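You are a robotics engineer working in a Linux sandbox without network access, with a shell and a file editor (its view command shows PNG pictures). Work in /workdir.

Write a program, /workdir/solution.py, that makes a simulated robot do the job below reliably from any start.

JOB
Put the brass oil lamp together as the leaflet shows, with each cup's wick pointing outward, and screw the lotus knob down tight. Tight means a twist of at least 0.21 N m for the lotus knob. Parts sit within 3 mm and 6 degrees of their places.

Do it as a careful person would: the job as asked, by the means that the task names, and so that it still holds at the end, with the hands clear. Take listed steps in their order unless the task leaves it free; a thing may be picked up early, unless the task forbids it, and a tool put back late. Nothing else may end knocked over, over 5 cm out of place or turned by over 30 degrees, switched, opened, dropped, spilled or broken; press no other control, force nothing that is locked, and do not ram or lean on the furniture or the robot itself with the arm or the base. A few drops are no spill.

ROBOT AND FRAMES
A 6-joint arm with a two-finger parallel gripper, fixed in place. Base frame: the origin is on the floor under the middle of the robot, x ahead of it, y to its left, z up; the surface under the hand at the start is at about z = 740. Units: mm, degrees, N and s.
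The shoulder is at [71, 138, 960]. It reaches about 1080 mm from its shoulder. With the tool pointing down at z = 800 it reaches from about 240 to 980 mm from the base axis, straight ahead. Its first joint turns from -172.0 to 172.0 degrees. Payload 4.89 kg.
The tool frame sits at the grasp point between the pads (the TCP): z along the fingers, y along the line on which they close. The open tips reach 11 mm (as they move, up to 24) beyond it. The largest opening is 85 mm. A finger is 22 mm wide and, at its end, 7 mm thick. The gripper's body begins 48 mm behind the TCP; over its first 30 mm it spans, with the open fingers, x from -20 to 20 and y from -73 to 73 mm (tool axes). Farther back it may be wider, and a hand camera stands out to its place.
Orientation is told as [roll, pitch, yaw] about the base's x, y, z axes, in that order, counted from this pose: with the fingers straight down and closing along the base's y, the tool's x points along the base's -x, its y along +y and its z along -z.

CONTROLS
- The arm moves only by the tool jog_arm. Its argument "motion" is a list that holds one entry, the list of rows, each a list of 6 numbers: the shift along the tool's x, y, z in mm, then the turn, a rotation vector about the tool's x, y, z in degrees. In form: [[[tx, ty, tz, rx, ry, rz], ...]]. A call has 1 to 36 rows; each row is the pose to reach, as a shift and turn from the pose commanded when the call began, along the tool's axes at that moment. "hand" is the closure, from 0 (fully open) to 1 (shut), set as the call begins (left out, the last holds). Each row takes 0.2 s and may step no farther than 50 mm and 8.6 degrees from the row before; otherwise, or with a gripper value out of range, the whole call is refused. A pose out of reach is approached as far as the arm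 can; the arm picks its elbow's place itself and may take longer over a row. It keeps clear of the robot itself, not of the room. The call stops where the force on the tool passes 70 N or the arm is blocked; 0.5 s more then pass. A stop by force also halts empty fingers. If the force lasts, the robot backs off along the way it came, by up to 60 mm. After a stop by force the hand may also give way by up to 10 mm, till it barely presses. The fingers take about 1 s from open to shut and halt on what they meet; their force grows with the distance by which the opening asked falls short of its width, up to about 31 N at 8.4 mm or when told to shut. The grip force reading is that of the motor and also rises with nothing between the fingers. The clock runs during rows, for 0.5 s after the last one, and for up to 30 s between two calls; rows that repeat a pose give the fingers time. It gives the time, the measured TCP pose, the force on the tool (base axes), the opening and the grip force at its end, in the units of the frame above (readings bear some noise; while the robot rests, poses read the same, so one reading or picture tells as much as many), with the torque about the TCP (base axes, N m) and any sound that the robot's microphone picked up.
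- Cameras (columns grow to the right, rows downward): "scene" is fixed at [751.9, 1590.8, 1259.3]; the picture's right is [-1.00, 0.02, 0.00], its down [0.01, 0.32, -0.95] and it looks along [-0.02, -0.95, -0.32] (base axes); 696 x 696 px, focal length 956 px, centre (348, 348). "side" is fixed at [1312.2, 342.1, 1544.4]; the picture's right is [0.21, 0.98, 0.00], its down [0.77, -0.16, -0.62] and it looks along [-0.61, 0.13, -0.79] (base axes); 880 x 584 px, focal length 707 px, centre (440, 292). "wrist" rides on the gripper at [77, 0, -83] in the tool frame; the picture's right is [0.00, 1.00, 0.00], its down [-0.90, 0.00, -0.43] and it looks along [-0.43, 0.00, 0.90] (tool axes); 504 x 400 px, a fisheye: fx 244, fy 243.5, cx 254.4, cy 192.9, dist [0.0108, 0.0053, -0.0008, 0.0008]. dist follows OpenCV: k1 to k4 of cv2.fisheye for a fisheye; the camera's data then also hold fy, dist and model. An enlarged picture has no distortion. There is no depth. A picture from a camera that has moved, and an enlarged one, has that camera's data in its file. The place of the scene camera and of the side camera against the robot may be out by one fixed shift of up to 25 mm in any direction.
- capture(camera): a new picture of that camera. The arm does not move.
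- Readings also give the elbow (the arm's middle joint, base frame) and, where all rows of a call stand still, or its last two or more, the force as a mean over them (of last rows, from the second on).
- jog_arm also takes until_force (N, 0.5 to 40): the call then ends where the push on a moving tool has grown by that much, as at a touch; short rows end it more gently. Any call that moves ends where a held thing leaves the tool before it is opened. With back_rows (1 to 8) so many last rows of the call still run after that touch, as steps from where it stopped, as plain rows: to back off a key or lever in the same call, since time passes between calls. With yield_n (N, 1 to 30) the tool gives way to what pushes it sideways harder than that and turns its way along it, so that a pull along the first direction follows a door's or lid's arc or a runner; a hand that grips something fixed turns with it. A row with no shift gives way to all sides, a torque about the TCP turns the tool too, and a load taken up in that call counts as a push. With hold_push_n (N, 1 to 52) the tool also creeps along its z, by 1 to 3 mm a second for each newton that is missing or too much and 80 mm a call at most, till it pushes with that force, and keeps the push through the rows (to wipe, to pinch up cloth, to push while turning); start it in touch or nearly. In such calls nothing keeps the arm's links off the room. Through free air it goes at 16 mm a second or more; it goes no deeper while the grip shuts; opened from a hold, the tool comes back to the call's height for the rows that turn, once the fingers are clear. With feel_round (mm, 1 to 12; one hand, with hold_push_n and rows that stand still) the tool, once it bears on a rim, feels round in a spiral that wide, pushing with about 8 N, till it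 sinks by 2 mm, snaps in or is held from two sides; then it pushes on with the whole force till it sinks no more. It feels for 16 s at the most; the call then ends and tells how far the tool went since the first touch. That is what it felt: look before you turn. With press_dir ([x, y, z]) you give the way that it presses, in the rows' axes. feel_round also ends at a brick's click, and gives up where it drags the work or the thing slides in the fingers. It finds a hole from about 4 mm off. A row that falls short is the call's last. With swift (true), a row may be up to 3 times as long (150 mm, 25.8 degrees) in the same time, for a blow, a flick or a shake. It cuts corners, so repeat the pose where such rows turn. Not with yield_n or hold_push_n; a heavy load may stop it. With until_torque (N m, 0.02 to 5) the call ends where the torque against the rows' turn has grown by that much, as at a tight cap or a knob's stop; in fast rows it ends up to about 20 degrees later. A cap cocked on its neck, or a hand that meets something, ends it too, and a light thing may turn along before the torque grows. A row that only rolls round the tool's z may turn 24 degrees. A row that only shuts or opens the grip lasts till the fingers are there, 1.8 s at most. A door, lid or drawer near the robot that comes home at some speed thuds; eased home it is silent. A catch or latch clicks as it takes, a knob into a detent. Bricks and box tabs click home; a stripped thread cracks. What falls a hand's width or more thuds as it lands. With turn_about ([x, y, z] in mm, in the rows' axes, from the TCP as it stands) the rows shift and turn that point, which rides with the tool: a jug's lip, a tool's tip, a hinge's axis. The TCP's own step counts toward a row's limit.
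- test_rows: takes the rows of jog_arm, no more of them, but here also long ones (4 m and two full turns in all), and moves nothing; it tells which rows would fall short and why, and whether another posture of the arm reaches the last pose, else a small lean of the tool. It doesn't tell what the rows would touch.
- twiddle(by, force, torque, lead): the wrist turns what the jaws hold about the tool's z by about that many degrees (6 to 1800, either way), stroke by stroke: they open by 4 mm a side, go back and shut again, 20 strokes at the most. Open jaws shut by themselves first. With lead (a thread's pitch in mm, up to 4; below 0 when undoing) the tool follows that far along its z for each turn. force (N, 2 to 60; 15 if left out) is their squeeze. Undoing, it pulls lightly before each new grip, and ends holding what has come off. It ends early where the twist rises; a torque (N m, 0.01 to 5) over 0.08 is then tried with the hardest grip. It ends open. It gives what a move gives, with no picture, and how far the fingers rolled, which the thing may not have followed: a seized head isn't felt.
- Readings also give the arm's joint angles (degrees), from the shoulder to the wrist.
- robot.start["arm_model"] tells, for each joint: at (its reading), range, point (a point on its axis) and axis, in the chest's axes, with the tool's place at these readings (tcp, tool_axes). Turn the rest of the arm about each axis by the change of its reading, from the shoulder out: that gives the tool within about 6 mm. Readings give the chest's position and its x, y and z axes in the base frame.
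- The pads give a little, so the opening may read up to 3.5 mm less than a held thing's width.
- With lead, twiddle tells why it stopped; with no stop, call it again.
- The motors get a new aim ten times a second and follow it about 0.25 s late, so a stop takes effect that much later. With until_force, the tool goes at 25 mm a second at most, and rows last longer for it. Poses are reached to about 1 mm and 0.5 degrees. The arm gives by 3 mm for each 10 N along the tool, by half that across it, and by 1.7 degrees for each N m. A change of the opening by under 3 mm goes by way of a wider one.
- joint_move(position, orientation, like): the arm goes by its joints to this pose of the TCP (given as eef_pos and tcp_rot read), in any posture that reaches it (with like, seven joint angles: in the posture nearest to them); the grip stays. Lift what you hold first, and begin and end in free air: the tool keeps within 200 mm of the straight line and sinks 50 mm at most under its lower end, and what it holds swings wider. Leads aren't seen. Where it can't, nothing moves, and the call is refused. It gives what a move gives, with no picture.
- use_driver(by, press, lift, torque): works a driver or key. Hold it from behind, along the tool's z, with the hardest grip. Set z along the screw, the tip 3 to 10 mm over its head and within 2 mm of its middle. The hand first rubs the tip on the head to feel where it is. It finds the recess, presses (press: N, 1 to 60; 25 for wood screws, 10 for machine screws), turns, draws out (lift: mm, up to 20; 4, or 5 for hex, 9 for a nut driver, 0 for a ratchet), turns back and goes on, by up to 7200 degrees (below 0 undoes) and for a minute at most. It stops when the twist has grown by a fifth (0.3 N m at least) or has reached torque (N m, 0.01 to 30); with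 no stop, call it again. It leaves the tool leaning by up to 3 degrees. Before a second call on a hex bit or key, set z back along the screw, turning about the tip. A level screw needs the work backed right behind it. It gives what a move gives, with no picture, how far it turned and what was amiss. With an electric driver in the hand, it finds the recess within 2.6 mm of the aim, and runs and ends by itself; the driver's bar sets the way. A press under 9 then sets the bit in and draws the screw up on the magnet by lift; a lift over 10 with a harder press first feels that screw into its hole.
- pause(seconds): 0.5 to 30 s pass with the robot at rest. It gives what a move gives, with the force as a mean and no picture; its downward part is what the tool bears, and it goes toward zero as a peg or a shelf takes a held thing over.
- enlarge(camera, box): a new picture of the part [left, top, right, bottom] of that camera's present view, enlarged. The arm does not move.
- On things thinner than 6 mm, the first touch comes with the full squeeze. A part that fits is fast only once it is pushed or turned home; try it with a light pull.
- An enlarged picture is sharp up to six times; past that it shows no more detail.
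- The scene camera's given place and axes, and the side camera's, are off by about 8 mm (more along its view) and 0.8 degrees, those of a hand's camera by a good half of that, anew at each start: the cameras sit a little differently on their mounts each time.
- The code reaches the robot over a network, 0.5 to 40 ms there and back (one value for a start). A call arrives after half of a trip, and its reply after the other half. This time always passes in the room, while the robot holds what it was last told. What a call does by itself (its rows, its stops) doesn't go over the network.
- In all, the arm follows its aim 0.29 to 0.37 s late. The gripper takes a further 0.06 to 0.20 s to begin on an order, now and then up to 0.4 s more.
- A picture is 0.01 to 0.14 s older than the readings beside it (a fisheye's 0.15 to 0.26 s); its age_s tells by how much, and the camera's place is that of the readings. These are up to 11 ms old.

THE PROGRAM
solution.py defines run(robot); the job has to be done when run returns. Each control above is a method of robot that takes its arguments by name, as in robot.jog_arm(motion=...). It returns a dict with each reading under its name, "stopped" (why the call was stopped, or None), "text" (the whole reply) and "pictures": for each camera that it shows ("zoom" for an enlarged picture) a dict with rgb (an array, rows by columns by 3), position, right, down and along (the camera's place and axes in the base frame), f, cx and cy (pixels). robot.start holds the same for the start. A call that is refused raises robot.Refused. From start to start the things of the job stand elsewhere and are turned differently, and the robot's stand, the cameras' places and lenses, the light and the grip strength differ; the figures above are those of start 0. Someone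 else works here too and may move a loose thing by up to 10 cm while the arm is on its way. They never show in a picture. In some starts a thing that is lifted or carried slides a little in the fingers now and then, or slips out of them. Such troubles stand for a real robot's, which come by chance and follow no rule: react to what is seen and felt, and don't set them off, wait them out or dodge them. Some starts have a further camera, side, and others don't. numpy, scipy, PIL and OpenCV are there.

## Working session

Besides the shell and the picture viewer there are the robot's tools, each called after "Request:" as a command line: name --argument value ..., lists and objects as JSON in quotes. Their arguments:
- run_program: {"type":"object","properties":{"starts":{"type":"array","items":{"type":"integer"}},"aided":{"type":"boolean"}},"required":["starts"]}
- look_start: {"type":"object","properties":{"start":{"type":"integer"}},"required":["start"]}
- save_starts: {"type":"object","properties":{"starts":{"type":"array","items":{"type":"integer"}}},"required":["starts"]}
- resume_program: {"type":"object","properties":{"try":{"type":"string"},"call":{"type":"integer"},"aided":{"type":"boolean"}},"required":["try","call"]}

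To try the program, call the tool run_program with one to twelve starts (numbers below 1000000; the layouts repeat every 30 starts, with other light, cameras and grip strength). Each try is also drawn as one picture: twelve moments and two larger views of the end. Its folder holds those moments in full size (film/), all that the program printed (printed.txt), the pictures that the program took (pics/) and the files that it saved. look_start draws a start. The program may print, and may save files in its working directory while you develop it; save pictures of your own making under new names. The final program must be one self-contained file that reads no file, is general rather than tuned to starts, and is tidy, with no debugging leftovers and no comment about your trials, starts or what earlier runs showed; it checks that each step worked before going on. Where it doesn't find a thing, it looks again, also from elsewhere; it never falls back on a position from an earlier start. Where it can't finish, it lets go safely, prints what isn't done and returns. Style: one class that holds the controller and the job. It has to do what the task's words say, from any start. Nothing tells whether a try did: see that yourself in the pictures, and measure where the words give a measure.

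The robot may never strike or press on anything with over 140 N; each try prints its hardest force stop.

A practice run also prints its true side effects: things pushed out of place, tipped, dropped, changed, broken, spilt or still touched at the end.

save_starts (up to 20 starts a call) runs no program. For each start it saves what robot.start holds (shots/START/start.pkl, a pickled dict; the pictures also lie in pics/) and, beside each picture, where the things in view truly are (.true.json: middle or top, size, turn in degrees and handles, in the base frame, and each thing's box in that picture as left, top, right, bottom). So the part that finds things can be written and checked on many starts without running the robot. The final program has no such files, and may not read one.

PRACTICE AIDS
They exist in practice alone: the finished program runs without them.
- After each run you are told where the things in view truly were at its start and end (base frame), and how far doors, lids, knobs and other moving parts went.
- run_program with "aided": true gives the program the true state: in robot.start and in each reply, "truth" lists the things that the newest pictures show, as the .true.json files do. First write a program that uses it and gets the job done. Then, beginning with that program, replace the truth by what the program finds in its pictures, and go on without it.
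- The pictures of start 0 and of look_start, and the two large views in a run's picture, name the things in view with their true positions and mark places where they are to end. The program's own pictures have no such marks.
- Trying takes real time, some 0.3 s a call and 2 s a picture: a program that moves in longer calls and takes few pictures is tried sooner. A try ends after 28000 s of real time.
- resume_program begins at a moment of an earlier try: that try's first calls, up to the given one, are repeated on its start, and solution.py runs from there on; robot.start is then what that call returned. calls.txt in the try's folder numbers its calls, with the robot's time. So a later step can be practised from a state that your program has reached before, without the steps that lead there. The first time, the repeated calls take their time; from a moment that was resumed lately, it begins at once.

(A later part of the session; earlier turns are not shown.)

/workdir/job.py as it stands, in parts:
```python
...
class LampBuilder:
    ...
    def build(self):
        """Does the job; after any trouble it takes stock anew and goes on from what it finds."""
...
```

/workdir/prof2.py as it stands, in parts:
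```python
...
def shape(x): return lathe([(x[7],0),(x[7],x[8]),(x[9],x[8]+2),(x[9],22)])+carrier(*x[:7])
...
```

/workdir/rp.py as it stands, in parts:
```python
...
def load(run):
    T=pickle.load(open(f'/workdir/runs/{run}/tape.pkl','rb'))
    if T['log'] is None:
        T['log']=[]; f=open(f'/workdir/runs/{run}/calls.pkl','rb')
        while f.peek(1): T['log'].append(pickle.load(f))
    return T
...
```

Request:
run_program --starts '[0,5,17,22,24]' --aided true

```text
start 0: the program ran to its end; ended at 169 s after 89 calls; force stops 0; side effects: none; picture: runs/036_start0/film.png
truly, at the start (base frame, mm): lamp foot middle [662.0, 423.0, 855.0], turned 135.0 degrees; bell collar middle [788.0, 383.0, 752.0], turned 50.0 degrees; long stem middle [846.0, 442.0, 765.0], turned 158.0 degrees; wide ring middle [661.0, 263.0, 749.0], turned -11.0 degrees; five-armed carrier middle [915.0, 317.0, 751.0], turned -132.0 degrees; short stem middle [1025.0, 357.0, 758.0], turned -47.0 degrees; top bowl middle [551.0, 334.0, 753.0], turned -21.0 degrees; small bead middle [468.0, 522.0, 747.0], turned -124.0 degrees; oil cup middle [800.0, 509.0, 754.0], turned 150.0 degrees; oil cup middle [622.0, 693.0, 754.0], turned 120.0 degrees; oil cup middle [697.0, 562.0, 754.0], turned -160.0 degrees; oil cup middle [571.0, 491.0, 754.0], turned 169.0 degrees; oil cup middle [642.0, 600.0, 754.0], turned 48.0 degrees; lotus knob middle [725.0, 495.0, 766.0], turned -125.0 degrees; leaflet middle [501.0, 149.0, 873.0], turned 134.0 degrees
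truly, at the end (base frame, mm): lamp foot middle [662.0, 423.0, 855.0], turned 135.0 degrees; bell collar middle [788.0, 383.0, 752.0], turned 50.0 degrees; long stem middle [846.0, 442.0, 765.0], turned 158.0 degrees; wide ring middle [661.0, 263.0, 749.0], turned -11.0 degrees; five-armed carrier middle [915.0, 317.0, 751.0], turned -132.0 degrees; short stem middle [1025.0, 357.0, 758.0], turned -47.0 degrees; top bowl middle [551.0, 334.0, 753.0], turned -21.0 degrees; small bead middle [468.0, 522.0, 747.0], turned -124.0 degrees; oil cup middle [800.0, 509.0, 754.0], turned 150.0 degrees; oil cup middle [622.0, 693.0, 754.0], turned 120.0 degrees; oil cup middle [697.0, 562.0, 754.0], turned -160.0 degrees; oil cup middle [571.0, 491.0, 754.0], turned 169.0 degrees; oil cup middle [642.0, 600.0, 754.0], turned 48.0 degrees; lotus knob middle [725.0, 495.0, 766.0], turned -125.0 degrees; leaflet middle [501.0, 149.0, 873.0], turned 134.0 degrees; press barrel middle [484.0, 668.0, 768.0], turned -45.0 degrees
rough [660. 420. 740.] 0.77/0.56
foot [662.1 422.7 739.9] 169.2
built 0 tight False calls 89

start 5: the program ran to its end; ended at 158 s after 91 calls; force stops 0; side effects: none; picture: runs/036_start5/film.png
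truly, at the start (base frame, mm): lamp foot middle [403.0, 776.0, 855.0], turned -180.0 degrees; bell collar middle [488.0, 903.0, 752.0], turned -60.0 degrees; long stem middle [548.0, 739.0, 765.0], turned -129.0 degrees; wide ring middle [325.0, 561.0, 749.0], turned -86.0 degrees; five-armed carrier middle [492.0, 607.0, 751.0], turned -166.0 degrees; short stem middle [420.0, 882.0, 758.0], turned 114.0 degrees; top bowl middle [279.0, 648.0, 753.0], turned -172.0 degrees; small bead middle [2.0, 713.0, 747.0], turned 88.0 degrees; oil cup middle [201.0, 874.0, 754.0], turned -24.0 degrees; oil cup middle [83.0, 763.0, 754.0], turned 130.0 degrees; oil cup middle [204.0, 779.0, 754.0], turned 35.0 degrees; oil cup middle [139.0, 559.0, 754.0], turned 132.0 degrees; oil cup middle [32.0, 598.0, 754.0], turned 162.0 degrees; lotus knob middle [119.0, 697.0, 766.0], turned -73.0 degrees; leaflet middle [220.0, 402.0, 873.0], turned 180.0 degrees; star die middle [-70.0, 595.0, 748.0], turned 0.0 degrees
truly, at the end (base frame, mm): lamp foot middle [403.0, 776.0, 855.0], turned -180.0 degrees; bell collar middle [488.0, 903.0, 752.0], turned -60.0 degrees; long stem middle [548.0, 739.0, 765.0], turned -129.0 degrees; wide ring middle [325.0, 561.0, 749.0], turned -86.0 degrees; five-armed carrier middle [492.0, 607.0, 751.0], turned -166.0 degrees; short stem middle [420.0, 882.0, 758.0], turned 114.0 degrees; top bowl middle [279.0, 648.0, 753.0], turned -172.0 degrees; small bead middle [2.0, 713.0, 747.0], turned 88.0 degrees; oil cup middle [201.0, 874.0, 754.0], turned -24.0 degrees; oil cup middle [83.0, 763.0, 754.0], turned 130.0 degrees; oil cup middle [204.0, 779.0, 754.0], turned 35.0 degrees; oil cup middle [139.0, 559.0, 754.0], turned 132.0 degrees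; oil cup middle [32.0, 598.0, 754.0], turned 162.0 degrees; lotus knob middle [119.0, 697.0, 766.0], turned -73.0 degrees
rough [400. 770. 740.] 0.70/0.36
foot [403.4 776.  739.9] 158.3
built 0 tight False calls 91

start 17: the program ran to its end; ended at 154 s after 87 calls; force stops 0; side effects: none; picture: runs/036_start17/film.png
truly, at the start (base frame, mm): lamp foot middle [773.0, 520.0, 855.0], turned -127.0 degrees; bell collar middle [653.0, 438.0, 752.0], turned -31.0 degrees; long stem middle [833.0, 396.0, 765.0], turned 62.0 degrees; wide ring middle [891.0, 304.0, 749.0], turned 179.0 degrees; five-armed carrier middle [763.0, 205.0, 751.0], turned 147.0 degrees; short stem middle [962.0, 391.0, 758.0], turned -44.0 degrees; top bowl middle [655.0, 301.0, 753.0], turned 37.0 degrees; small bead middle [629.0, 571.0, 747.0], turned -155.0 degrees; oil cup middle [609.0, 731.0, 754.0], turned -32.0 degrees; oil cup middle [511.0, 646.0, 754.0], turned 64.0 degrees; oil cup middle [458.0, 438.0, 754.0], turned -131.0 degrees; oil cup middle [519.0, 540.0, 754.0], turned -35.0 degrees; oil cup middle [702.0, 388.0, 754.0], turned -145.0 degrees; lotus knob middle [606.0, 643.0, 766.0], turned 37.0 degrees; leaflet middle [419.0, 218.0, 873.0], turned 134.0 degrees
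truly, at the end (base frame, mm): lamp foot middle [773.0, 520.0, 855.0], turned -127.0 degrees; bell collar middle [653.0, 438.0, 752.0], turned -31.0 degrees; long stem middle [833.0, 396.0, 765.0], turned 62.0 degrees; wide ring middle [891.0, 304.0, 749.0], turned 179.0 degrees; five-armed carrier middle [763.0, 205.0, 751.0], turned 147.0 degrees; short stem middle [962.0, 391.0, 758.0], turned -44.0 degrees; top bowl middle [655.0, 301.0, 753.0], turned 37.0 degrees; small bead middle [629.0, 571.0, 747.0], turned -155.0 degrees; oil cup middle [609.0, 731.0, 754.0], turned -32.0 degrees; oil cup middle [511.0, 646.0, 754.0], turned 64.0 degrees; oil cup middle [458.0, 438.0, 754.0], turned -131.0 degrees; oil cup middle [519.0, 540.0, 754.0], turned -35.0 degrees; oil cup middle [702.0, 388.0, 754.0], turned -145.0 degrees; lotus knob middle [606.0, 643.0, 766.0], turned 37.0 degrees
rough [770. 520. 740.] 0.85/0.50
foot [772.6 520.5 739.9] 154.4
built 0 tight False calls 87

start 22: the program ran to its end; ended at 165 s after 90 calls; force stops 0; side effects: none; picture: runs/036_start22/film.png
truly, at the start (base frame, mm): lamp foot middle [799.0, 86.0, 855.0], turned 44.0 degrees; bell collar middle [936.0, 259.0, 752.0], turned 157.0 degrees; long stem middle [842.0, 261.0, 765.0], turned -100.0 degrees; wide ring middle [869.0, 334.0, 749.0], turned 66.0 degrees; five-armed carrier middle [1058.0, 162.0, 751.0], turned 166.0 degrees; short stem middle [912.0, 120.0, 758.0], turned -159.0 degrees; top bowl middle [880.0, -64.0, 753.0], turned -106.0 degrees; small bead middle [629.0, 49.0, 747.0], turned -100.0 degrees; oil cup middle [675.0, -128.0, 754.0], turned 150.0 degrees; oil cup middle [662.0, -17.0, 754.0], turned -49.0 degrees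; oil cup middle [886.0, 203.0, 754.0], turned 8.0 degrees; oil cup middle [822.0, -146.0, 754.0], turned 93.0 degrees; oil cup middle [718.0, -226.0, 754.0], turned -40.0 degrees; lotus knob middle [699.0, 32.0, 766.0], turned 63.0 degrees; press stand middle [428.0, -301.0, 837.0], turned -135.0 degrees; press barrel middle [534.0, -152.0, 768.0], turned 45.0 degrees
truly, at the end (base frame, mm): lamp foot middle [799.0, 86.0, 855.0], turned 44.0 degrees; bell collar middle [936.0, 259.0, 752.0], turned 157.0 degrees; long stem middle [842.0, 261.0, 765.0], turned -100.0 degrees; wide ring middle [869.0, 334.0, 749.0], turned 66.0 degrees; five-armed carrier middle [1058.0, 162.0, 751.0], turned 166.0 degrees; short stem middle [912.0, 120.0, 758.0], turned -159.0 degrees; top bowl middle [880.0, -64.0, 753.0], turned -106.0 degrees; small bead middle [629.0, 49.0, 747.0], turned -100.0 degrees; oil cup middle [675.0, -128.0, 754.0], turned 150.0 degrees; oil cup middle [662.0, -17.0, 754.0], turned -49.0 degrees; oil cup middle [886.0, 203.0, 754.0], turned 8.0 degrees; oil cup middle [822.0, -146.0, 754.0], turned 93.0 degrees; oil cup middle [718.0, -226.0, 754.0], turned -40.0 degrees; lotus knob middle [699.0, 32.0, 766.0], turned 63.0 degrees; leaflet middle [1000.0, -208.0, 873.0], turned -134.0 degrees; star die middle [661.0, -265.0, 748.0], turned 45.0 degrees
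rough [800.  90. 740.] 0.86/0.35
foot [799.   86.6 739.8] 164.8
built 0 tight False calls 90

start 24: the program ran to its end; ended at 168 s after 89 calls; force stops 0; side effects: none; picture: runs/036_start24/film.png
truly, at the start (base frame, mm): lamp foot middle [721.0, 453.0, 855.0], turned 144.0 degrees; bell collar middle [909.0, 404.0, 752.0], turned -94.0 degrees; long stem middle [825.0, 378.0, 765.0], turned 155.0 degrees; wide ring middle [629.0, 264.0, 749.0], turned 149.0 degrees; five-armed carrier middle [739.0, 151.0, 751.0], turned -129.0 degrees; short stem middle [952.0, 332.0, 758.0], turned -175.0 degrees; top bowl middle [568.0, 352.0, 753.0], turned 118.0 degrees; small bead middle [419.0, 537.0, 747.0], turned 151.0 degrees; oil cup middle [822.0, 523.0, 754.0], turned -84.0 degrees; oil cup middle [497.0, 632.0, 754.0], turned 7.0 degrees; oil cup middle [673.0, 326.0, 754.0], turned -50.0 degrees; oil cup middle [650.0, 569.0, 754.0], turned 95.0 degrees; oil cup middle [543.0, 512.0, 754.0], turned -94.0 degrees; lotus knob middle [738.0, 592.0, 766.0], turned -81.0 degrees; leaflet middle [68.0, 577.0, 873.0], turned 135.0 degrees; star die middle [336.0, 576.0, 748.0], turned -45.0 degrees
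truly, at the end (base frame, mm): lamp foot middle [721.0, 453.0, 855.0], turned 144.0 degrees; bell collar middle [909.0, 404.0, 752.0], turned -94.0 degrees; long stem middle [825.0, 378.0, 765.0], turned 155.0 degrees; wide ring middle [629.0, 264.0, 749.0], turned 149.0 degrees; five-armed carrier middle [739.0, 151.0, 751.0], turned -129.0 degrees; short stem middle [952.0, 332.0, 758.0], turned -175.0 degrees; top bowl middle [568.0, 352.0, 753.0], turned 118.0 degrees; small bead middle [419.0, 537.0, 747.0], turned 151.0 degrees; oil cup middle [822.0, 523.0, 754.0], turned -84.0 degrees; oil cup middle [497.0, 632.0, 754.0], turned 7.0 degrees; oil cup middle [673.0, 326.0, 754.0], turned -50.0 degrees; oil cup middle [650.0, 569.0, 754.0], turned 95.0 degrees; oil cup middle [543.0, 512.0, 754.0], turned -94.0 degrees; lotus knob middle [738.0, 592.0, 766.0], turned -81.0 degrees; leaflet middle [400.0, 278.0, 873.0], turned 137.0 degrees
rough [720. 460. 740.] 0.77/0.25
foot [721.4 453.1 739.8] 167.5
built 0 tight False calls 89
```

```bash
cd /workdir
cat > fin_run.py <<'E'


def run(robot):
    LampBuilder(robot).build()
E
cat > fin.sh <<'E'
cat geo.py vis.py job.py fin_run.py > solution.py; python3 -c "import solution"; python3 unused.py; awk 'length>120{print "long: "FNR}' solution.py; md5sum solution.py
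E
cat > unused.py <<'E'
import ast,re,collections
src=open('solution.py').read(); t=ast.parse(src)
loads=collections.Counter(n.id for n in ast.walk(t) if isinstance(n,ast.Name) and isinstance(n.ctx,ast.Load))
attrs=collections.Counter(n.attr for n in ast.walk(t) if isinstance(n,ast.Attribute) and isinstance(n.ctx,ast.Load))
for n in t.body:
    if isinstance(n,(ast.Import,ast.ImportFrom)):
        for a in n.names:
            if not loads[a.asname or a.name]: print('unused import',a.name)
    elif isinstance(n,(ast.FunctionDef,ast.ClassDef)):
        if not loads[n.name] and n.name!='run': print('unused def',n.name)
    elif isinstance(n,ast.Assign):
        for x in ast.walk(n.targets[0]):
            if isinstance(x,ast.Name) and not loads[x.id]: print('unused const',x.id)
for f in ast.walk(t):
    if isinstance(f,ast.ClassDef):
        for m in f.body:
            if isinstance(m,ast.FunctionDef) and not attrs[m.name] and m.name[0]!='_': print('unused method',m.name)
    if isinstance(f,ast.FunctionDef):
        l={n.id for n in ast.walk(f) if isinstance(n,ast.Name) and isinstance(n.ctx,ast.Load)}
        for n in ast.walk(f):
            if isinstance(n,ast.Name) and isinstance(n.ctx,ast.Store) and n.id not in l and n.id!='_': print('unused local',f.name,n.id)
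        for a in f.args.args+f.args.kwonlyargs:
            if a.arg not in l and a.arg!='self': print('unused arg',f.name,a.arg)
    if isinstance(f,ast.Attribute) and isinstance(f.ctx,ast.Store) and not attrs[f.attr]: print('unused attr',f.attr)
    if isinstance(f,ast.Call) and getattr(f.func,'id','')=='Record':
        for k in f.keywords:
            if not attrs[k.arg]: print('unused field',k.arg)
E
sh fin.sh; grep -n -E "open\(|pickle|truth|print\(" solution.py; wc solution.py
```

```text
7e049869fcb53c3d4b8ef5ff4458a9a6  solution.py
1495:                return print('The lamp is built and its knob is tight.')
1497:                print(f'Trouble: {trouble}.')
1503:        print('Not done:', ', '.join(self.wanted() + ['tightening the knob'] * (not self.tight)) or 'setting the wicks')
 1507  9781 79819 solution.py
```

```bash
cd /workdir; cp solution.py old/final_A.py
```

```text
(no output)
```

Request:
run_program --starts '[100,101,102,103,104,105]'

```text
start 100: the program ran to its end; ended at 1001 s after 440 calls; force stops 0; side effects: none; picture: runs/037_start100/film.png
truly, at the start (base frame, mm): lamp foot middle [339.0, 698.0, 855.0], turned 173.0 degrees; bell collar middle [476.0, 859.0, 752.0], turned 0.0 degrees; long stem middle [552.0, 817.0, 765.0], turned 37.0 degrees; wide ring middle [392.0, 833.0, 749.0], turned 69.0 degrees; five-armed carrier middle [530.0, 592.0, 751.0], turned 83.0 degrees; short stem middle [582.0, 742.0, 758.0], turned -46.0 degrees; top bowl middle [352.0, 545.0, 753.0], turned 60.0 degrees; small bead middle [93.0, 544.0, 747.0], turned 48.0 degrees; oil cup middle [196.0, 806.0, 754.0], turned 142.0 degrees; oil cup middle [487.0, 746.0, 754.0], turned -133.0 degrees; oil cup middle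 [155.0, 591.0, 754.0], turned -116.0 degrees; oil cup middle [281.0, 845.0, 754.0], turned 22.0 degrees; oil cup middle [153.0, 672.0, 754.0], turned 58.0 degrees; lotus knob middle [235.0, 589.0, 766.0], turned -57.0 degrees; leaflet middle [358.0, 353.0, 873.0], turned 173.0 degrees; star die middle [-20.0, 545.0, 748.0], turned 0.0 degrees
truly, at the end (base frame, mm): lamp foot middle [339.0, 698.0, 855.0], turned 173.0 degrees; bell collar middle [339.0, 697.0, 782.0], turned -28.0 degrees; long stem middle [340.0, 698.0, 819.0], turned 40.0 degrees; wide ring middle [340.0, 698.0, 853.0], turned 74.0 degrees; five-armed carrier middle [344.0, 694.0, 873.0], turned 50.0 degrees; short stem middle [339.0, 698.0, 902.0], turned -46.0 degrees; top bowl middle [339.0, 698.0, 933.0], turned 59.0 degrees; small bead middle [339.0, 698.0, 953.0], turned 48.0 degrees; oil cup middle [393.0, 653.0, 881.0], turned -40.0 degrees; oil cup middle [399.0, 735.0, 881.0], turned 32.0 degrees; oil cup middle [269.0, 703.0, 881.0], turned 176.0 degrees; oil cup middle [313.0, 632.0, 881.0], turned -112.0 degrees; oil cup middle [322.0, 766.0, 881.0], turned 105.0 degrees; lotus knob middle [339.0, 698.0, 986.0], turned -77.0 degrees
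The lamp is built and its knob is tight.

start 101: the program ran to its end; ended at 1129 s after 506 calls; force stops 0; side effects: none; picture: runs/037_start101/film.png
truly, at the start (base frame, mm): lamp foot middle [247.0, 676.0, 855.0], turned 155.0 degrees; bell collar middle [429.0, 783.0, 752.0], turned 114.0 degrees; long stem middle [356.0, 848.0, 765.0], turned -15.0 degrees; wide ring middle [497.0, 861.0, 749.0], turned -58.0 degrees; five-armed carrier middle [474.0, 569.0, 751.0], turned 56.0 degrees; short stem middle [364.0, 743.0, 758.0], turned 98.0 degrees; top bowl middle [307.0, 511.0, 753.0], turned -123.0 degrees; small bead middle [102.0, 638.0, 747.0], turned 27.0 degrees; oil cup middle [303.0, 829.0, 754.0], turned 91.0 degrees; oil cup middle [57.0, 523.0, 754.0], turned -94.0 degrees; oil cup middle [94.0, 798.0, 754.0], turned -10.0 degrees; oil cup middle [-36.0, 503.0, 754.0], turned -3.0 degrees; oil cup middle [120.0, 737.0, 754.0], turned 3.0 degrees; lotus knob middle [22.0, 822.0, 766.0], turned 140.0 degrees; star die middle [-120.0, 545.0, 748.0], turned 0.0 degrees; leaflet middle [243.0, 332.0, 873.0], turned 178.0 degrees
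truly, at the end (base frame, mm): lamp foot middle [300.0, 653.0, 855.0], turned 155.0 degrees; bell collar middle [300.0, 653.0, 782.0], turned 115.0 degrees; long stem middle [300.0, 654.0, 819.0], turned -16.0 degrees; wide ring middle [300.0, 654.0, 853.0], turned -58.0 degrees; five-armed carrier middle [304.0, 650.0, 873.0], turned 51.0 degrees; short stem middle [300.0, 653.0, 902.0], turned 104.0 degrees; top bowl middle [300.0, 654.0, 933.0], turned -119.0 degrees; small bead middle [300.0, 653.0, 953.0], turned 27.0 degrees; oil cup middle [358.0, 692.0, 881.0], turned 33.0 degrees; oil cup middle [229.0, 657.0, 881.0], turned 177.0 degrees; oil cup middle [275.0, 588.0, 881.0], turned -111.0 degrees; oil cup middle [281.0, 721.0, 881.0], turned 107.0 degrees; oil cup middle [355.0, 610.0, 881.0], turned -38.0 degrees; lotus knob middle [300.0, 653.0, 986.0], turned 122.0 degrees
Trouble: the lamp foot is no longer where it was.
The lamp is built and its knob is tight.

start 102: the program ran to its end; ended at 1881 s after 914 calls; force stops 0; side effects: lamp cup0 on the floor; picture: runs/037_start102/film.png
truly, at the start (base frame, mm): lamp foot middle [351.0, 677.0, 855.0], turned -168.0 degrees; bell collar middle [185.0, 732.0, 752.0], turned -2.0 degrees; long stem middle [513.0, 770.0, 765.0], turned 164.0 degrees; wide ring middle [533.0, 701.0, 749.0], turned -68.0 degrees; five-armed carrier middle [544.0, 561.0, 751.0], turned 177.0 degrees; short stem middle [597.0, 804.0, 758.0], turned 120.0 degrees; top bowl middle [336.0, 523.0, 753.0], turned 89.0 degrees; small bead middle [281.0, 798.0, 747.0], turned 9.0 degrees; oil cup middle [77.0, 850.0, 754.0], turned -5.0 degrees; oil cup middle [231.0, 562.0, 754.0], turned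 -93.0 degrees; oil cup middle [123.0, 486.0, 754.0], turned -99.0 degrees; oil cup middle [161.0, 636.0, 754.0], turned -144.0 degrees; oil cup middle [152.0, 559.0, 754.0], turned 132.0 degrees; lotus knob middle [447.0, 821.0, 766.0], turned -122.0 degrees; leaflet middle [400.0, 351.0, 873.0], turned -175.0 degrees
truly, at the end (base frame, mm): lamp foot middle [351.0, 677.0, 855.0], turned -168.0 degrees; bell collar middle [352.0, 677.0, 782.0], turned 30.0 degrees; long stem middle [352.0, 678.0, 819.0], turned 162.0 degrees; wide ring middle [351.0, 677.0, 853.0], turned -69.0 degrees; five-armed carrier middle [350.0, 683.0, 873.0], turned -169.0 degrees; short stem middle [597.0, 804.0, 758.0], turned 120.0 degrees; top bowl middle [336.0, 523.0, 753.0], turned 89.0 degrees; small bead middle [281.0, 798.0, 747.0], turned 9.0 degrees; oil cup middle [92.0, 1026.0, 11.0], turned 100.0 degrees; oil cup middle [280.0, 685.0, 881.0], turned 180.0 degrees; oil cup middle [12.0, 496.0, 751.0], turned 127.0 degrees; oil cup middle [337.0, 746.0, 879.0], turned 102.0 degrees; oil cup middle [412.0, 712.0, 880.0], turned 36.0 degrees; lotus knob middle [447.0, 821.0, 766.0], turned -122.0 degrees; brass die middle [-40.0, 805.0, 748.0], turned 0.0 degrees; press barrel middle [-30.0, 715.0, 768.0], turned 0.0 degrees
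Trouble: the oil cup slipped out of the fingers.
Trouble: the oil cup slipped out of the fingers.
Trouble: the arm was stopped on its way.
Trouble: the oil cup slipped out of the fingers.
Trouble: the oil cup was not found.
Trouble: the oil cup was not found.
Trouble: the oil cup was not found.
Trouble: the oil cup was not found.
Not done: oil cup, oil cup, short stem, top bowl, small bead, lotus knob, tightening the knob

start 103: the program ran to its end; ended at 1945 s after 899 calls; force stops 0; side effects: none; picture: runs/037_start103/film.png
truly, at the start (base frame, mm): lamp foot middle [357.0, 722.0, 855.0], turned -179.0 degrees; bell collar middle [634.0, 799.0, 752.0], turned -27.0 degrees; long stem middle [606.0, 680.0, 765.0], turned -101.0 degrees; wide ring middle [539.0, 862.0, 749.0], turned 88.0 degrees; five-armed carrier middle [584.0, 542.0, 751.0], turned 3.0 degrees; short stem middle [407.0, 489.0, 758.0], turned 106.0 degrees; top bowl middle [414.0, 581.0, 753.0], turned -144.0 degrees; small bead middle [475.0, 844.0, 747.0], turned 93.0 degrees; oil cup middle [482.0, 698.0, 754.0], turned 10.0 degrees; oil cup middle [220.0, 616.0, 754.0], turned -161.0 degrees; oil cup middle [196.0, 791.0, 754.0], turned 106.0 degrees; oil cup middle [261.0, 544.0, 754.0], turned 133.0 degrees; oil cup middle [472.0, 781.0, 754.0], turned 95.0 degrees; lotus knob middle [153.0, 652.0, 766.0], turned -143.0 degrees; leaflet middle [403.0, 351.0, 873.0], turned -178.0 degrees
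truly, at the end (base frame, mm): lamp foot middle [357.0, 722.0, 855.0], turned -179.0 degrees; bell collar middle [357.0, 722.0, 782.0], turned -32.0 degrees; long stem middle [357.0, 722.0, 819.0], turned -103.0 degrees; wide ring middle [357.0, 722.0, 853.0], turned 93.0 degrees; five-armed carrier middle [354.0, 716.0, 873.0], turned -30.0 degrees; short stem middle [358.0, 722.0, 902.0], turned 118.0 degrees; top bowl middle [357.0, 722.0, 933.0], turned -143.0 degrees; small bead middle [357.0, 722.0, 953.0], turned 89.0 degrees; oil cup middle [421.0, 751.0, 881.0], turned 25.0 degrees; oil cup middle [403.0, 669.0, 881.0], turned -48.0 degrees; oil cup middle [288.0, 737.0, 881.0], turned 165.0 degrees; oil cup middle [321.0, 660.0, 881.0], turned -120.0 degrees; oil cup middle [349.0, 791.0, 881.0], turned 97.0 degrees; lotus knob middle [357.0, 722.0, 986.0], turned 170.0 degrees
Trouble: the five-armed carrier slipped out of the fingers.
Trouble: the fingers did not close on the five-armed carrier.
Trouble: the oil cup slipped out of the fingers.
Trouble: the oil cup slipped out of the fingers.
Trouble: the lotus knob slipped out of the fingers.
The lamp is built and its knob is tight.

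start 104: the program ran to its end; ended at 1322 s after 616 calls; force stops 0; side effects: none; picture: runs/037_start104/film.png
truly, at the start (base frame, mm): lamp foot middle [690.0, 415.0, 855.0], turned -148.0 degrees; bell collar middle [985.0, 332.0, 752.0], turned -141.0 degrees; long stem middle [904.0, 224.0, 765.0], turned 52.0 degrees; wide ring middle [871.0, 398.0, 749.0], turned 77.0 degrees; five-armed carrier middle [763.0, 127.0, 751.0], turned 31.0 degrees; short stem middle [890.0, 302.0, 758.0], turned -50.0 degrees; top bowl middle [624.0, 198.0, 753.0], turned -142.0 degrees; small bead middle [731.0, 541.0, 747.0], turned -119.0 degrees; oil cup middle [822.0, 304.0, 754.0], turned -141.0 degrees; oil cup middle [532.0, 423.0, 754.0], turned 48.0 degrees; oil cup middle [597.0, 519.0, 754.0], turned -141.0 degrees; oil cup middle [783.0, 499.0, 754.0], turned 15.0 degrees; oil cup middle [547.0, 601.0, 754.0], turned 121.0 degrees; lotus knob middle [504.0, 273.0, 766.0], turned 53.0 degrees; star die middle [336.0, 506.0, 748.0], turned -45.0 degrees; leaflet middle [68.0, 507.0, 873.0], turned 135.0 degrees
truly, at the end (base frame, mm): lamp foot middle [690.0, 415.0, 855.0], turned -148.0 degrees; bell collar middle [689.0, 415.0, 782.0], turned -148.0 degrees; long stem middle [690.0, 415.0, 819.0], turned 52.0 degrees; wide ring middle [689.0, 415.0, 853.0], turned 83.0 degrees; five-armed carrier middle [692.0, 408.0, 873.0], turned 15.0 degrees; short stem middle [690.0, 414.0, 902.0], turned -44.0 degrees; top bowl middle [689.0, 415.0, 933.0], turned -143.0 degrees; small bead middle [690.0, 414.0, 953.0], turned -124.0 degrees; oil cup middle [708.0, 346.0, 881.0], turned -74.0 degrees; oil cup middle [760.0, 411.0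, 881.0], turned -2.0 degrees; oil cup middle [631.0, 376.0, 881.0], turned -147.0 degrees; oil cup middle [635.0, 459.0, 881.0], turned 140.0 degrees; oil cup middle [715.0, 480.0, 881.0], turned 69.0 degrees; lotus knob middle [690.0, 415.0, 986.0], turned 35.0 degrees
Trouble: the fingers met something on the way to the oil cup.
Trouble: the bell collar is not on the lamp.
The lamp is built and its knob is tight.

start 105: the program ran to its end; ended at 992 s after 433 calls; force stops 0; side effects: none; picture: runs/037_start105/film.png
truly, at the start (base frame, mm): lamp foot middle [686.0, -271.0, 855.0], turned -177.0 degrees; bell collar middle [755.0, -403.0, 752.0], turned 116.0 degrees; long stem middle [798.0, -178.0, 765.0], turned 59.0 degrees; wide ring middle [848.0, -385.0, 749.0], turned -78.0 degrees; five-armed carrier middle [598.0, -477.0, 751.0], turned -62.0 degrees; short stem middle [515.0, -340.0, 758.0], turned 92.0 degrees; top bowl middle [527.0, -238.0, 753.0], turned -107.0 degrees; small bead middle [490.0, -105.0, 747.0], turned 96.0 degrees; oil cup middle [647.0, 1.0, 754.0], turned -115.0 degrees; oil cup middle [824.0, 30.0, 754.0], turned 99.0 degrees; oil cup middle [773.0, -67.0, 754.0], turned 146.0 degrees; oil cup middle [819.0, -254.0, 754.0], turned 111.0 degrees; oil cup middle [511.0, -47.0, 754.0], turned -37.0 degrees; lotus knob middle [632.0, -107.0, 766.0], turned 9.0 degrees; leaflet middle [356.0, 310.0, 873.0], turned 90.0 degrees; star die middle [545.0, 120.0, 748.0], turned -90.0 degrees
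truly, at the end (base frame, mm): lamp foot middle [686.0, -271.0, 855.0], turned -177.0 degrees; bell collar middle [685.0, -272.0, 782.0], turned 118.0 degrees; long stem middle [686.0, -271.0, 819.0], turned 60.0 degrees; wide ring middle [685.0, -272.0, 853.0], turned -84.0 degrees; five-armed carrier middle [681.0, -275.0, 873.0], turned -53.0 degrees; short stem middle [686.0, -272.0, 902.0], turned 92.0 degrees; top bowl middle [686.0, -272.0, 933.0], turned -109.0 degrees; small bead middle [686.0, -272.0, 953.0], turned 105.0 degrees; oil cup middle [709.0, -339.0, 881.0], turned -71.0 degrees; oil cup middle [706.0, -204.0, 881.0], turned 72.0 degrees; oil cup middle [756.0, -270.0, 881.0], turned 2.0 degrees; oil cup middle [628.0, -231.0, 881.0], turned 145.0 degrees; oil cup middle [629.0, -314.0, 881.0], turned -143.0 degrees; lotus knob middle [686.0, -271.0, 986.0], turned -12.0 degrees
The lamp is built and its knob is tight.
```

```bash
cd /workdir; ls runs/037_start102 runs/037_start102/film; ls runs/037_start102/pics | wc -l; cat runs/037_start102/printed.txt; head -5 runs/037_start102/calls.txt; grep -n -i -E "pause|stop" runs/037_start102/calls.txt | head -30
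```

```text
runs/037_start102:
calls.txt
film
film.png
pics
printed.txt
solution.py

runs/037_start102/film:
00_0s.png
01_43s.png
02_90s.png
03_170s.png
04_307s.png
05_427s.png
06_672s.png
07_874s.png
08_1087s.png
09_1342s.png
10_1574s.png
11_1881s.png
758
Trouble: the oil cup slipped out of the fingers.
Trouble: the oil cup slipped out of the fingers.
Trouble: the arm was stopped on its way.
Trouble: the oil cup slipped out of the fingers.
Trouble: the oil cup was not found.
Trouble: the oil cup was not found.
Trouble: the oil cup was not found.
Trouble: the oil cup was not found.
Not done: oil cup, oil cup, short stem, top bowl, small bead, lotus knob, tightening the knob
1 1.1 s jog_arm
2 1.1 s capture
3 6.7 s jog_arm
4 9.7 s jog_arm
5 9.7 s capture
237:237 439.9 s pause
378:378 744.4 s pause
380:380 746.1 s pause
381:381 748.6 s pause
496:496 994.6 s pause
600:600 1214.4 s pause
706:706 1433.5 s pause
810:810 1656.9 s pause
914:914 1881.2 s pause
```

View /workdir/runs/037_start102/film.png

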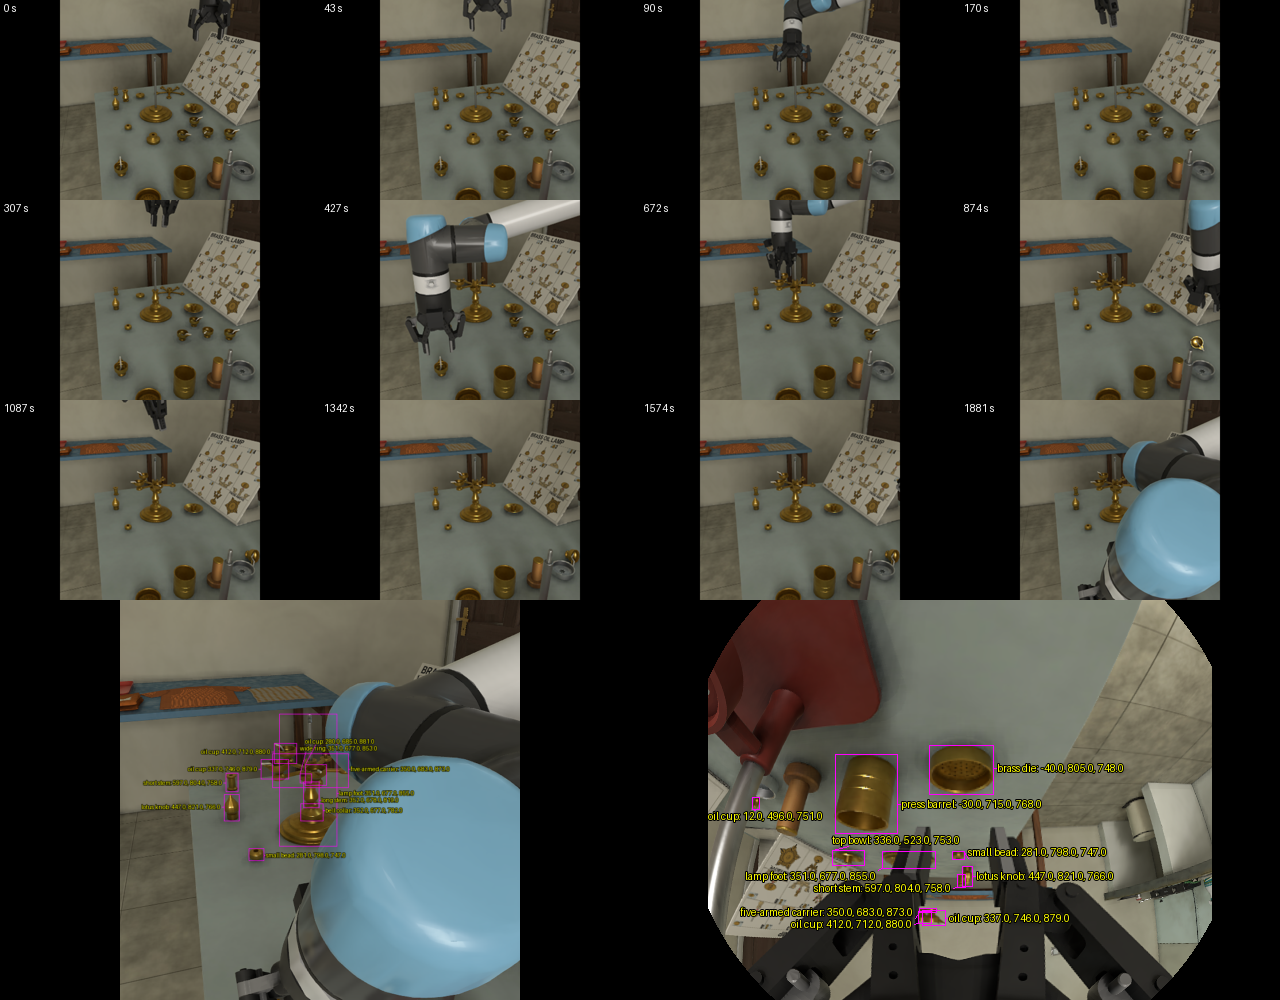

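```bash
cd /workdir; R=runs/037_start102; sed -n '228,240p;368,386p;484,498p' $R/calls.txt | tr '\n' ';'; ls $R/pics | grep png | tr '\n' ' ' | cut -c1-6000; cat tile.py; cat $R/pics/$(ls $R/pics | grep json | head -1)
```

```text
228 421.9 s enlarge;229 426.8 s jog_arm;230 426.8 s enlarge;231 430.1 s jog_arm;232 431.6 s jog_arm;233 433.0 s jog_arm;234 434.4 s jog_arm;235 435.4 s jog_arm;236 437.4 s jog_arm;237 439.9 s pause;238 444.4 s jog_arm;239 444.4 s capture;240 447.3 s jog_arm;368 721.3 s jog_arm;369 721.4 s enlarge;370 727.6 s jog_arm;371 733.4 s jog_arm;372 733.4 s enlarge;373 736.8 s jog_arm;374 738.2 s jog_arm;375 739.4 s jog_arm;376 740.8 s jog_arm;377 741.9 s jog_arm;378 744.4 s pause;379 745.1 s jog_arm;380 746.1 s pause;381 748.6 s pause;382 749.5 s jog_arm;383 754.8 s jog_arm;384 760.6 s jog_arm;385 760.6 s capture;386 763.6 s jog_arm;484 965.1 s jog_arm;485 966.6 s jog_arm;486 968.4 s jog_arm;487 968.4 s enlarge;488 977.1 s jog_arm;489 982.5 s jog_arm;490 985.0 s jog_arm;491 985.0 s enlarge;492 988.5 s jog_arm;493 989.9 s jog_arm;494 991.1 s jog_arm;495 992.1 s jog_arm;496 994.6 s pause;497 996.1 s jog_arm;498 996.9 s jog_arm;000_scene.png 000_side.png 000_wrist.png 002_scene.png 006_wrist.png 007_zoom.png 010_wrist.png 012_wrist.png 014_wrist.png 017_wrist.png 019_wrist.png 021_wrist.png 022_zoom.png 025_wrist.png 027_wrist.png 028_zoom.png 031_wrist.png 033_wrist.png 034_zoom.png 037_wrist.png 039_wrist.png 040_zoom.png 043_wrist.png 045_wrist.png 047_wrist.png 050_wrist.png 052_wrist.png 054_wrist.png 055_zoom.png 058_wrist.png 061_zoom.png 064_zoom.png 067_zoom.png 069_zoom.png 075_zoom.png 077_zoom.png 080_zoom.png 087_zoom.png 090_wrist.png 092_wrist.png 094_wrist.png 097_wrist.png 099_wrist.png 101_wrist.png 104_wrist.png 106_wrist.png 108_wrist.png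 111_wrist.png 113_zoom.png 114_zoom.png 115_zoom.png 116_zoom.png 118_zoom.png 119_zoom.png 120_zoom.png 123_zoom.png 124_zoom.png 125_zoom.png 126_zoom.png 127_zoom.png 128_zoom.png 129_zoom.png 130_zoom.png 132_zoom.png 133_zoom.png 134_zoom.png 135_zoom.png 136_zoom.png 137_zoom.png 138_zoom.png 139_zoom.png 141_zoom.png 142_zoom.png 143_zoom.png 144_zoom.png 147_zoom.png 148_zoom.png 151_zoom.png 154_zoom.png 164_zoom.png 173_zoom.png 176_zoom.png 185_zoom.png 195_zoom.png 197_zoom.png 207_zoom.png 216_zoom.png 218_zoom.png 228_zoom.png 239_zoom.png 241_zoom.png 243_zoom.png 253_zoom.png 262_zoom.png 265_zoom.png 274_wrist.png 276_wrist.png 279_wrist.png 281_wrist.png 283_wrist.png 285_wrist.png 287_wrist.png 289_wrist.png 291_wrist.png 293_wrist.png 297_zoom.png 300_zoom.png 301_zoom.png 303_zoom.png 304_zoom.png 307_zoom.png 308_zoom.png 309_zoom.png 310_zoom.png 311_zoom.png 312_zoom.png 314_zoom.png 315_zoom.png 316_zoom.png 317_zoom.png 318_zoom.png 320_zoom.png 321_zoom.png 323_zoom.png 324_zoom.png 326_zoom.png 328_zoom.png 332_zoom.png 334_zoom.png 336_zoom.png 340_zoom.png 345_zoom.png 347_zoom.png 349_zoom.png 353_zoom.png 357_zoom.png 359_zoom.png 364_zoom.png 368_zoom.png 372_zoom.png 382_zoom.png 390_zoom.png 393_zoom.png 404_zoom.png 413_zoom.png 416_zoom.png 430_wrist.png 432_wrist.png 434_wrist.png 436_wrist.png 438_wrist.png 440_wrist.png 442_wrist.png 444_wrist.png 447_wrist.png 449_wrist.png 452_zoom.png 455_zoom.png 457_zoom.png 459_zoom.png 460_zoom.png 461_zoom.png 462_zoom.png 463_zoom.png 465_zoom.png 466_zoom.png 467_zoom.png 468_zoom.png 471_zoom.png 473_zoom.png 474_zoom.png 475_zoom.png 476_zoom.png 478_zoom.png 479_zoom.png 481_zoom.png 482_zoom.png 485_zoom.png 489_zoom.png 493_zoom.png 498_zoom.png 503_zoom.png 505_zoom.png 507_zoom.png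 511_zoom.png 516_zoom.png 518_zoom.png 520_zoom.png 522_zoom.png 526_zoom.png 528_zoom.png 532_zoom.png 536_zoom.png 541_zoom.png 550_wrist.png 552_wrist.png 554_wrist.png 556_wrist.png 558_wrist.png 560_wrist.png 562_wrist.png 564_wrist.png 567_wrist.png 569_wrist.png 572_zoom.png 575_zoom.png 577_zoom.png 579_zoom.png 580_zoom.png 581_zoom.png 582_zoom.png 584_zoom.png 585_zoom.png 586_zoom.png 588_zoom.png 590_zoom.png 591_zoom.png 592_zoom.png 594_zoom.png 597_zoom.png 598_zoom.png 599_zoom.png 601_zoom.png 602_zoom.png 605_zoom.png 607_zoom.png 611_zoom.png 615_zoom.png 619_zoom.png 621_zoom.png 623_zoom.png 628_zoom.png 632_zoom.png 634_zoom.png 636_zoom.png 638_zoom.png 642_zoom.png 644_zoom.png 648_zoom.png 653_zoom.png 659_wrist.png 661_wrist.png 663_wrist.png 665_wrist.png 667_wrist.png 669_wrist.png 671_wrist.png 673_wrist.png 675_wrist.png 677_wrist.png 680_zoom.png 684_zoom.png 686_zoom.png 688_zoom.png 689_zoom.png 690_zoom.png 691_zoom.png 692_zoom.png 694_zoom.png 695_zoom.png 696_zoom.png 697_zoom.png 699_zoom.png 701_zoom.png 702_zoom.png 703_zoom.png 705_zoom.png 706_zoom.png 708_zoom.png 709_zoom.png 712_zoom.png 714_zoom.png 716_zoom.png 720_zoom.png 725_zoom.png 729_zoom.png 731_zoom.png 733_zoom.png 737_zoom.png 741_zoom.png 743_zoom.png 745_zoom.png 747_zoom.png 751_zoom.png 753_zoom.png 758_zoom.png 762_zoom.png 768_wrist.png 770_wrist.png 772_wrist.png 774_wrist.png 776_wrist.png 778_wrist.png 780_wrist.png 782_wrist.png 784_wrist.png 786_wrist.png 789_zoom.png 793_zoom.png 795_zoom.png 797_zoom.png 798_zoom.png 799_zoom.png 800_zoom.png 802_zoom.png 803_zoom.png 804_zoom.png 806_zoom.png 808_zoom.png 809_zoom.png 810_zoom.png 812_zoom.png 814_zoom.png 815_zoom.png 816_zoom.png 818_zoom.png 819_zoom.png 822_zoom.png 824_zoom.png 828_zoom.png 832_zoom.png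 837_zoom.png 839_zoom.png 841_zoom.png 843_zoom.png 845_zoom.png 847_zoom.png 849_zoom.png 853_zoom.png 858_zoom.png 860_zoom.png 864_zoom.png 868_zoom.png 875_wrist.png 877_wrist.png 879_wrist.png 881_wrist.png 883_wrist.png 885_wrist.png 887_wrist.png 889_wrist.png 891_wrist.png 893_wrist.png 896_zoom.png 899_zoom.png 901_zoom.png 903_zoom.png 904_zoom.png 905_zoom.png 906_zoom.png 908_zoom.png 909_zoom.png 910_zoom.png 911_zoom.png 913_zoom.png 916_zoom.png 917_zoom.png 919_zoom.png 921_zoom.png 922_zoom.png 924_zoom.png 925_zoom.png 927_zoom.png 929_zoom.png 931_zoom.png 935_zoom.png 939_zoom.png 943_zoom.png 945_zoom.png 947_zoom.png 949_zoom.png 951_zoom.png 953_zoom.png 955_zoom.png 959_zoom.png 965_zoom.png 967_zoom.png 971_zoom.png 975_zoom.png 
import sys,cv2,numpy as np
out=sys.argv[1]; n=int(sys.argv[2]); sc=float(sys.argv[3])
ims=[cv2.imread(f) for f in sys.argv[4:]]
ims=[cv2.resize(i,None,fx=sc,fy=sc,interpolation=cv2.INTER_AREA if sc<1 else cv2.INTER_CUBIC) for i in ims]
H=max(i.shape[0] for i in ims); W=max(i.shape[1] for i in ims)
ims=[np.pad(i,((0,H-i.shape[0]),(0,W-i.shape[1]),(0,0))) for i in ims]
for i,f in zip(ims,sys.argv[4:]): cv2.putText(i,f.split('/')[-1][:-4],(4,14),0,0.45,(0,255,255),1)
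while len(ims)%n: ims.append(ims[0]*0)
cv2.imwrite(out,np.vstack([np.hstack(ims[i:i+n]) for i in range(0,len(ims),n)]))
{"position": [-379.9, 874.1, 1185.7], "right": [-0.2735, -0.9619, 0.0], "down": [-0.4109, 0.1168, -0.9042], "along": [0.8697, -0.2473, -0.4272], "f": 764.0, "cx": 348.0, "cy": 348.0, "age_s": 0.043}
```

```bash
cd /workdir; cat > pm.py <<'E'
"""pm.py RUN a b [cols scale]: tiles the pictures taken between two calls of an unaided run"""
import sys,glob,json,cv2,numpy as np
R='runs/'+sys.argv[1]; calls=[l.split() for l in open(R+'/calls.txt')]
cs=[c for c in calls if c[3] in('capture','enlarge')]
ps=sorted(glob.glob(R+'/pics/*.png'),key=lambda f:int(f.split('/')[-1].split('_')[0])); ps=[p for p in ps if '/000_' not in p]
assert len(cs)==len(ps),(len(cs),len(ps))
want=set()
for w in sys.argv[2].split(','):
    a,_,b=w.partition('-'); want|=set(range(int(a),int(b or a)+1))
n=int(sys.argv[3]) if len(sys.argv)>3 else 4; S=int(sys.argv[4]) if len(sys.argv)>4 else 320
ims=[]
for c,p in zip(cs,ps):
    if int(c[0]) in want:
        i=cv2.imread(p); k=S/max(i.shape[:2]); i=cv2.resize(i,None,fx=k,fy=k,interpolation=cv2.INTER_AREA)
        i=np.pad(i,((0,S-i.shape[0]),(0,S-i.shape[1]),(0,0))); j=json.load(open(p[:-3]+'json'))
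        cv2.putText(i,f"{c[0]} {c[1]}s {np.round(j['position']).astype(int).tolist()}",(4,14),0,0.45,(0,255,255),1); ims.append(i)
while len(ims)%n: ims.append(ims[0]*0)
cv2.imwrite('v/a.png',np.vstack([np.hstack(ims[i:i+n]) for i in range(0,len(ims),n)]))
E
python3 pm.py 037_start102 230,239,241,243,246,372,385,387,487,491,500-520 4 320
```

```text
(no output)
```

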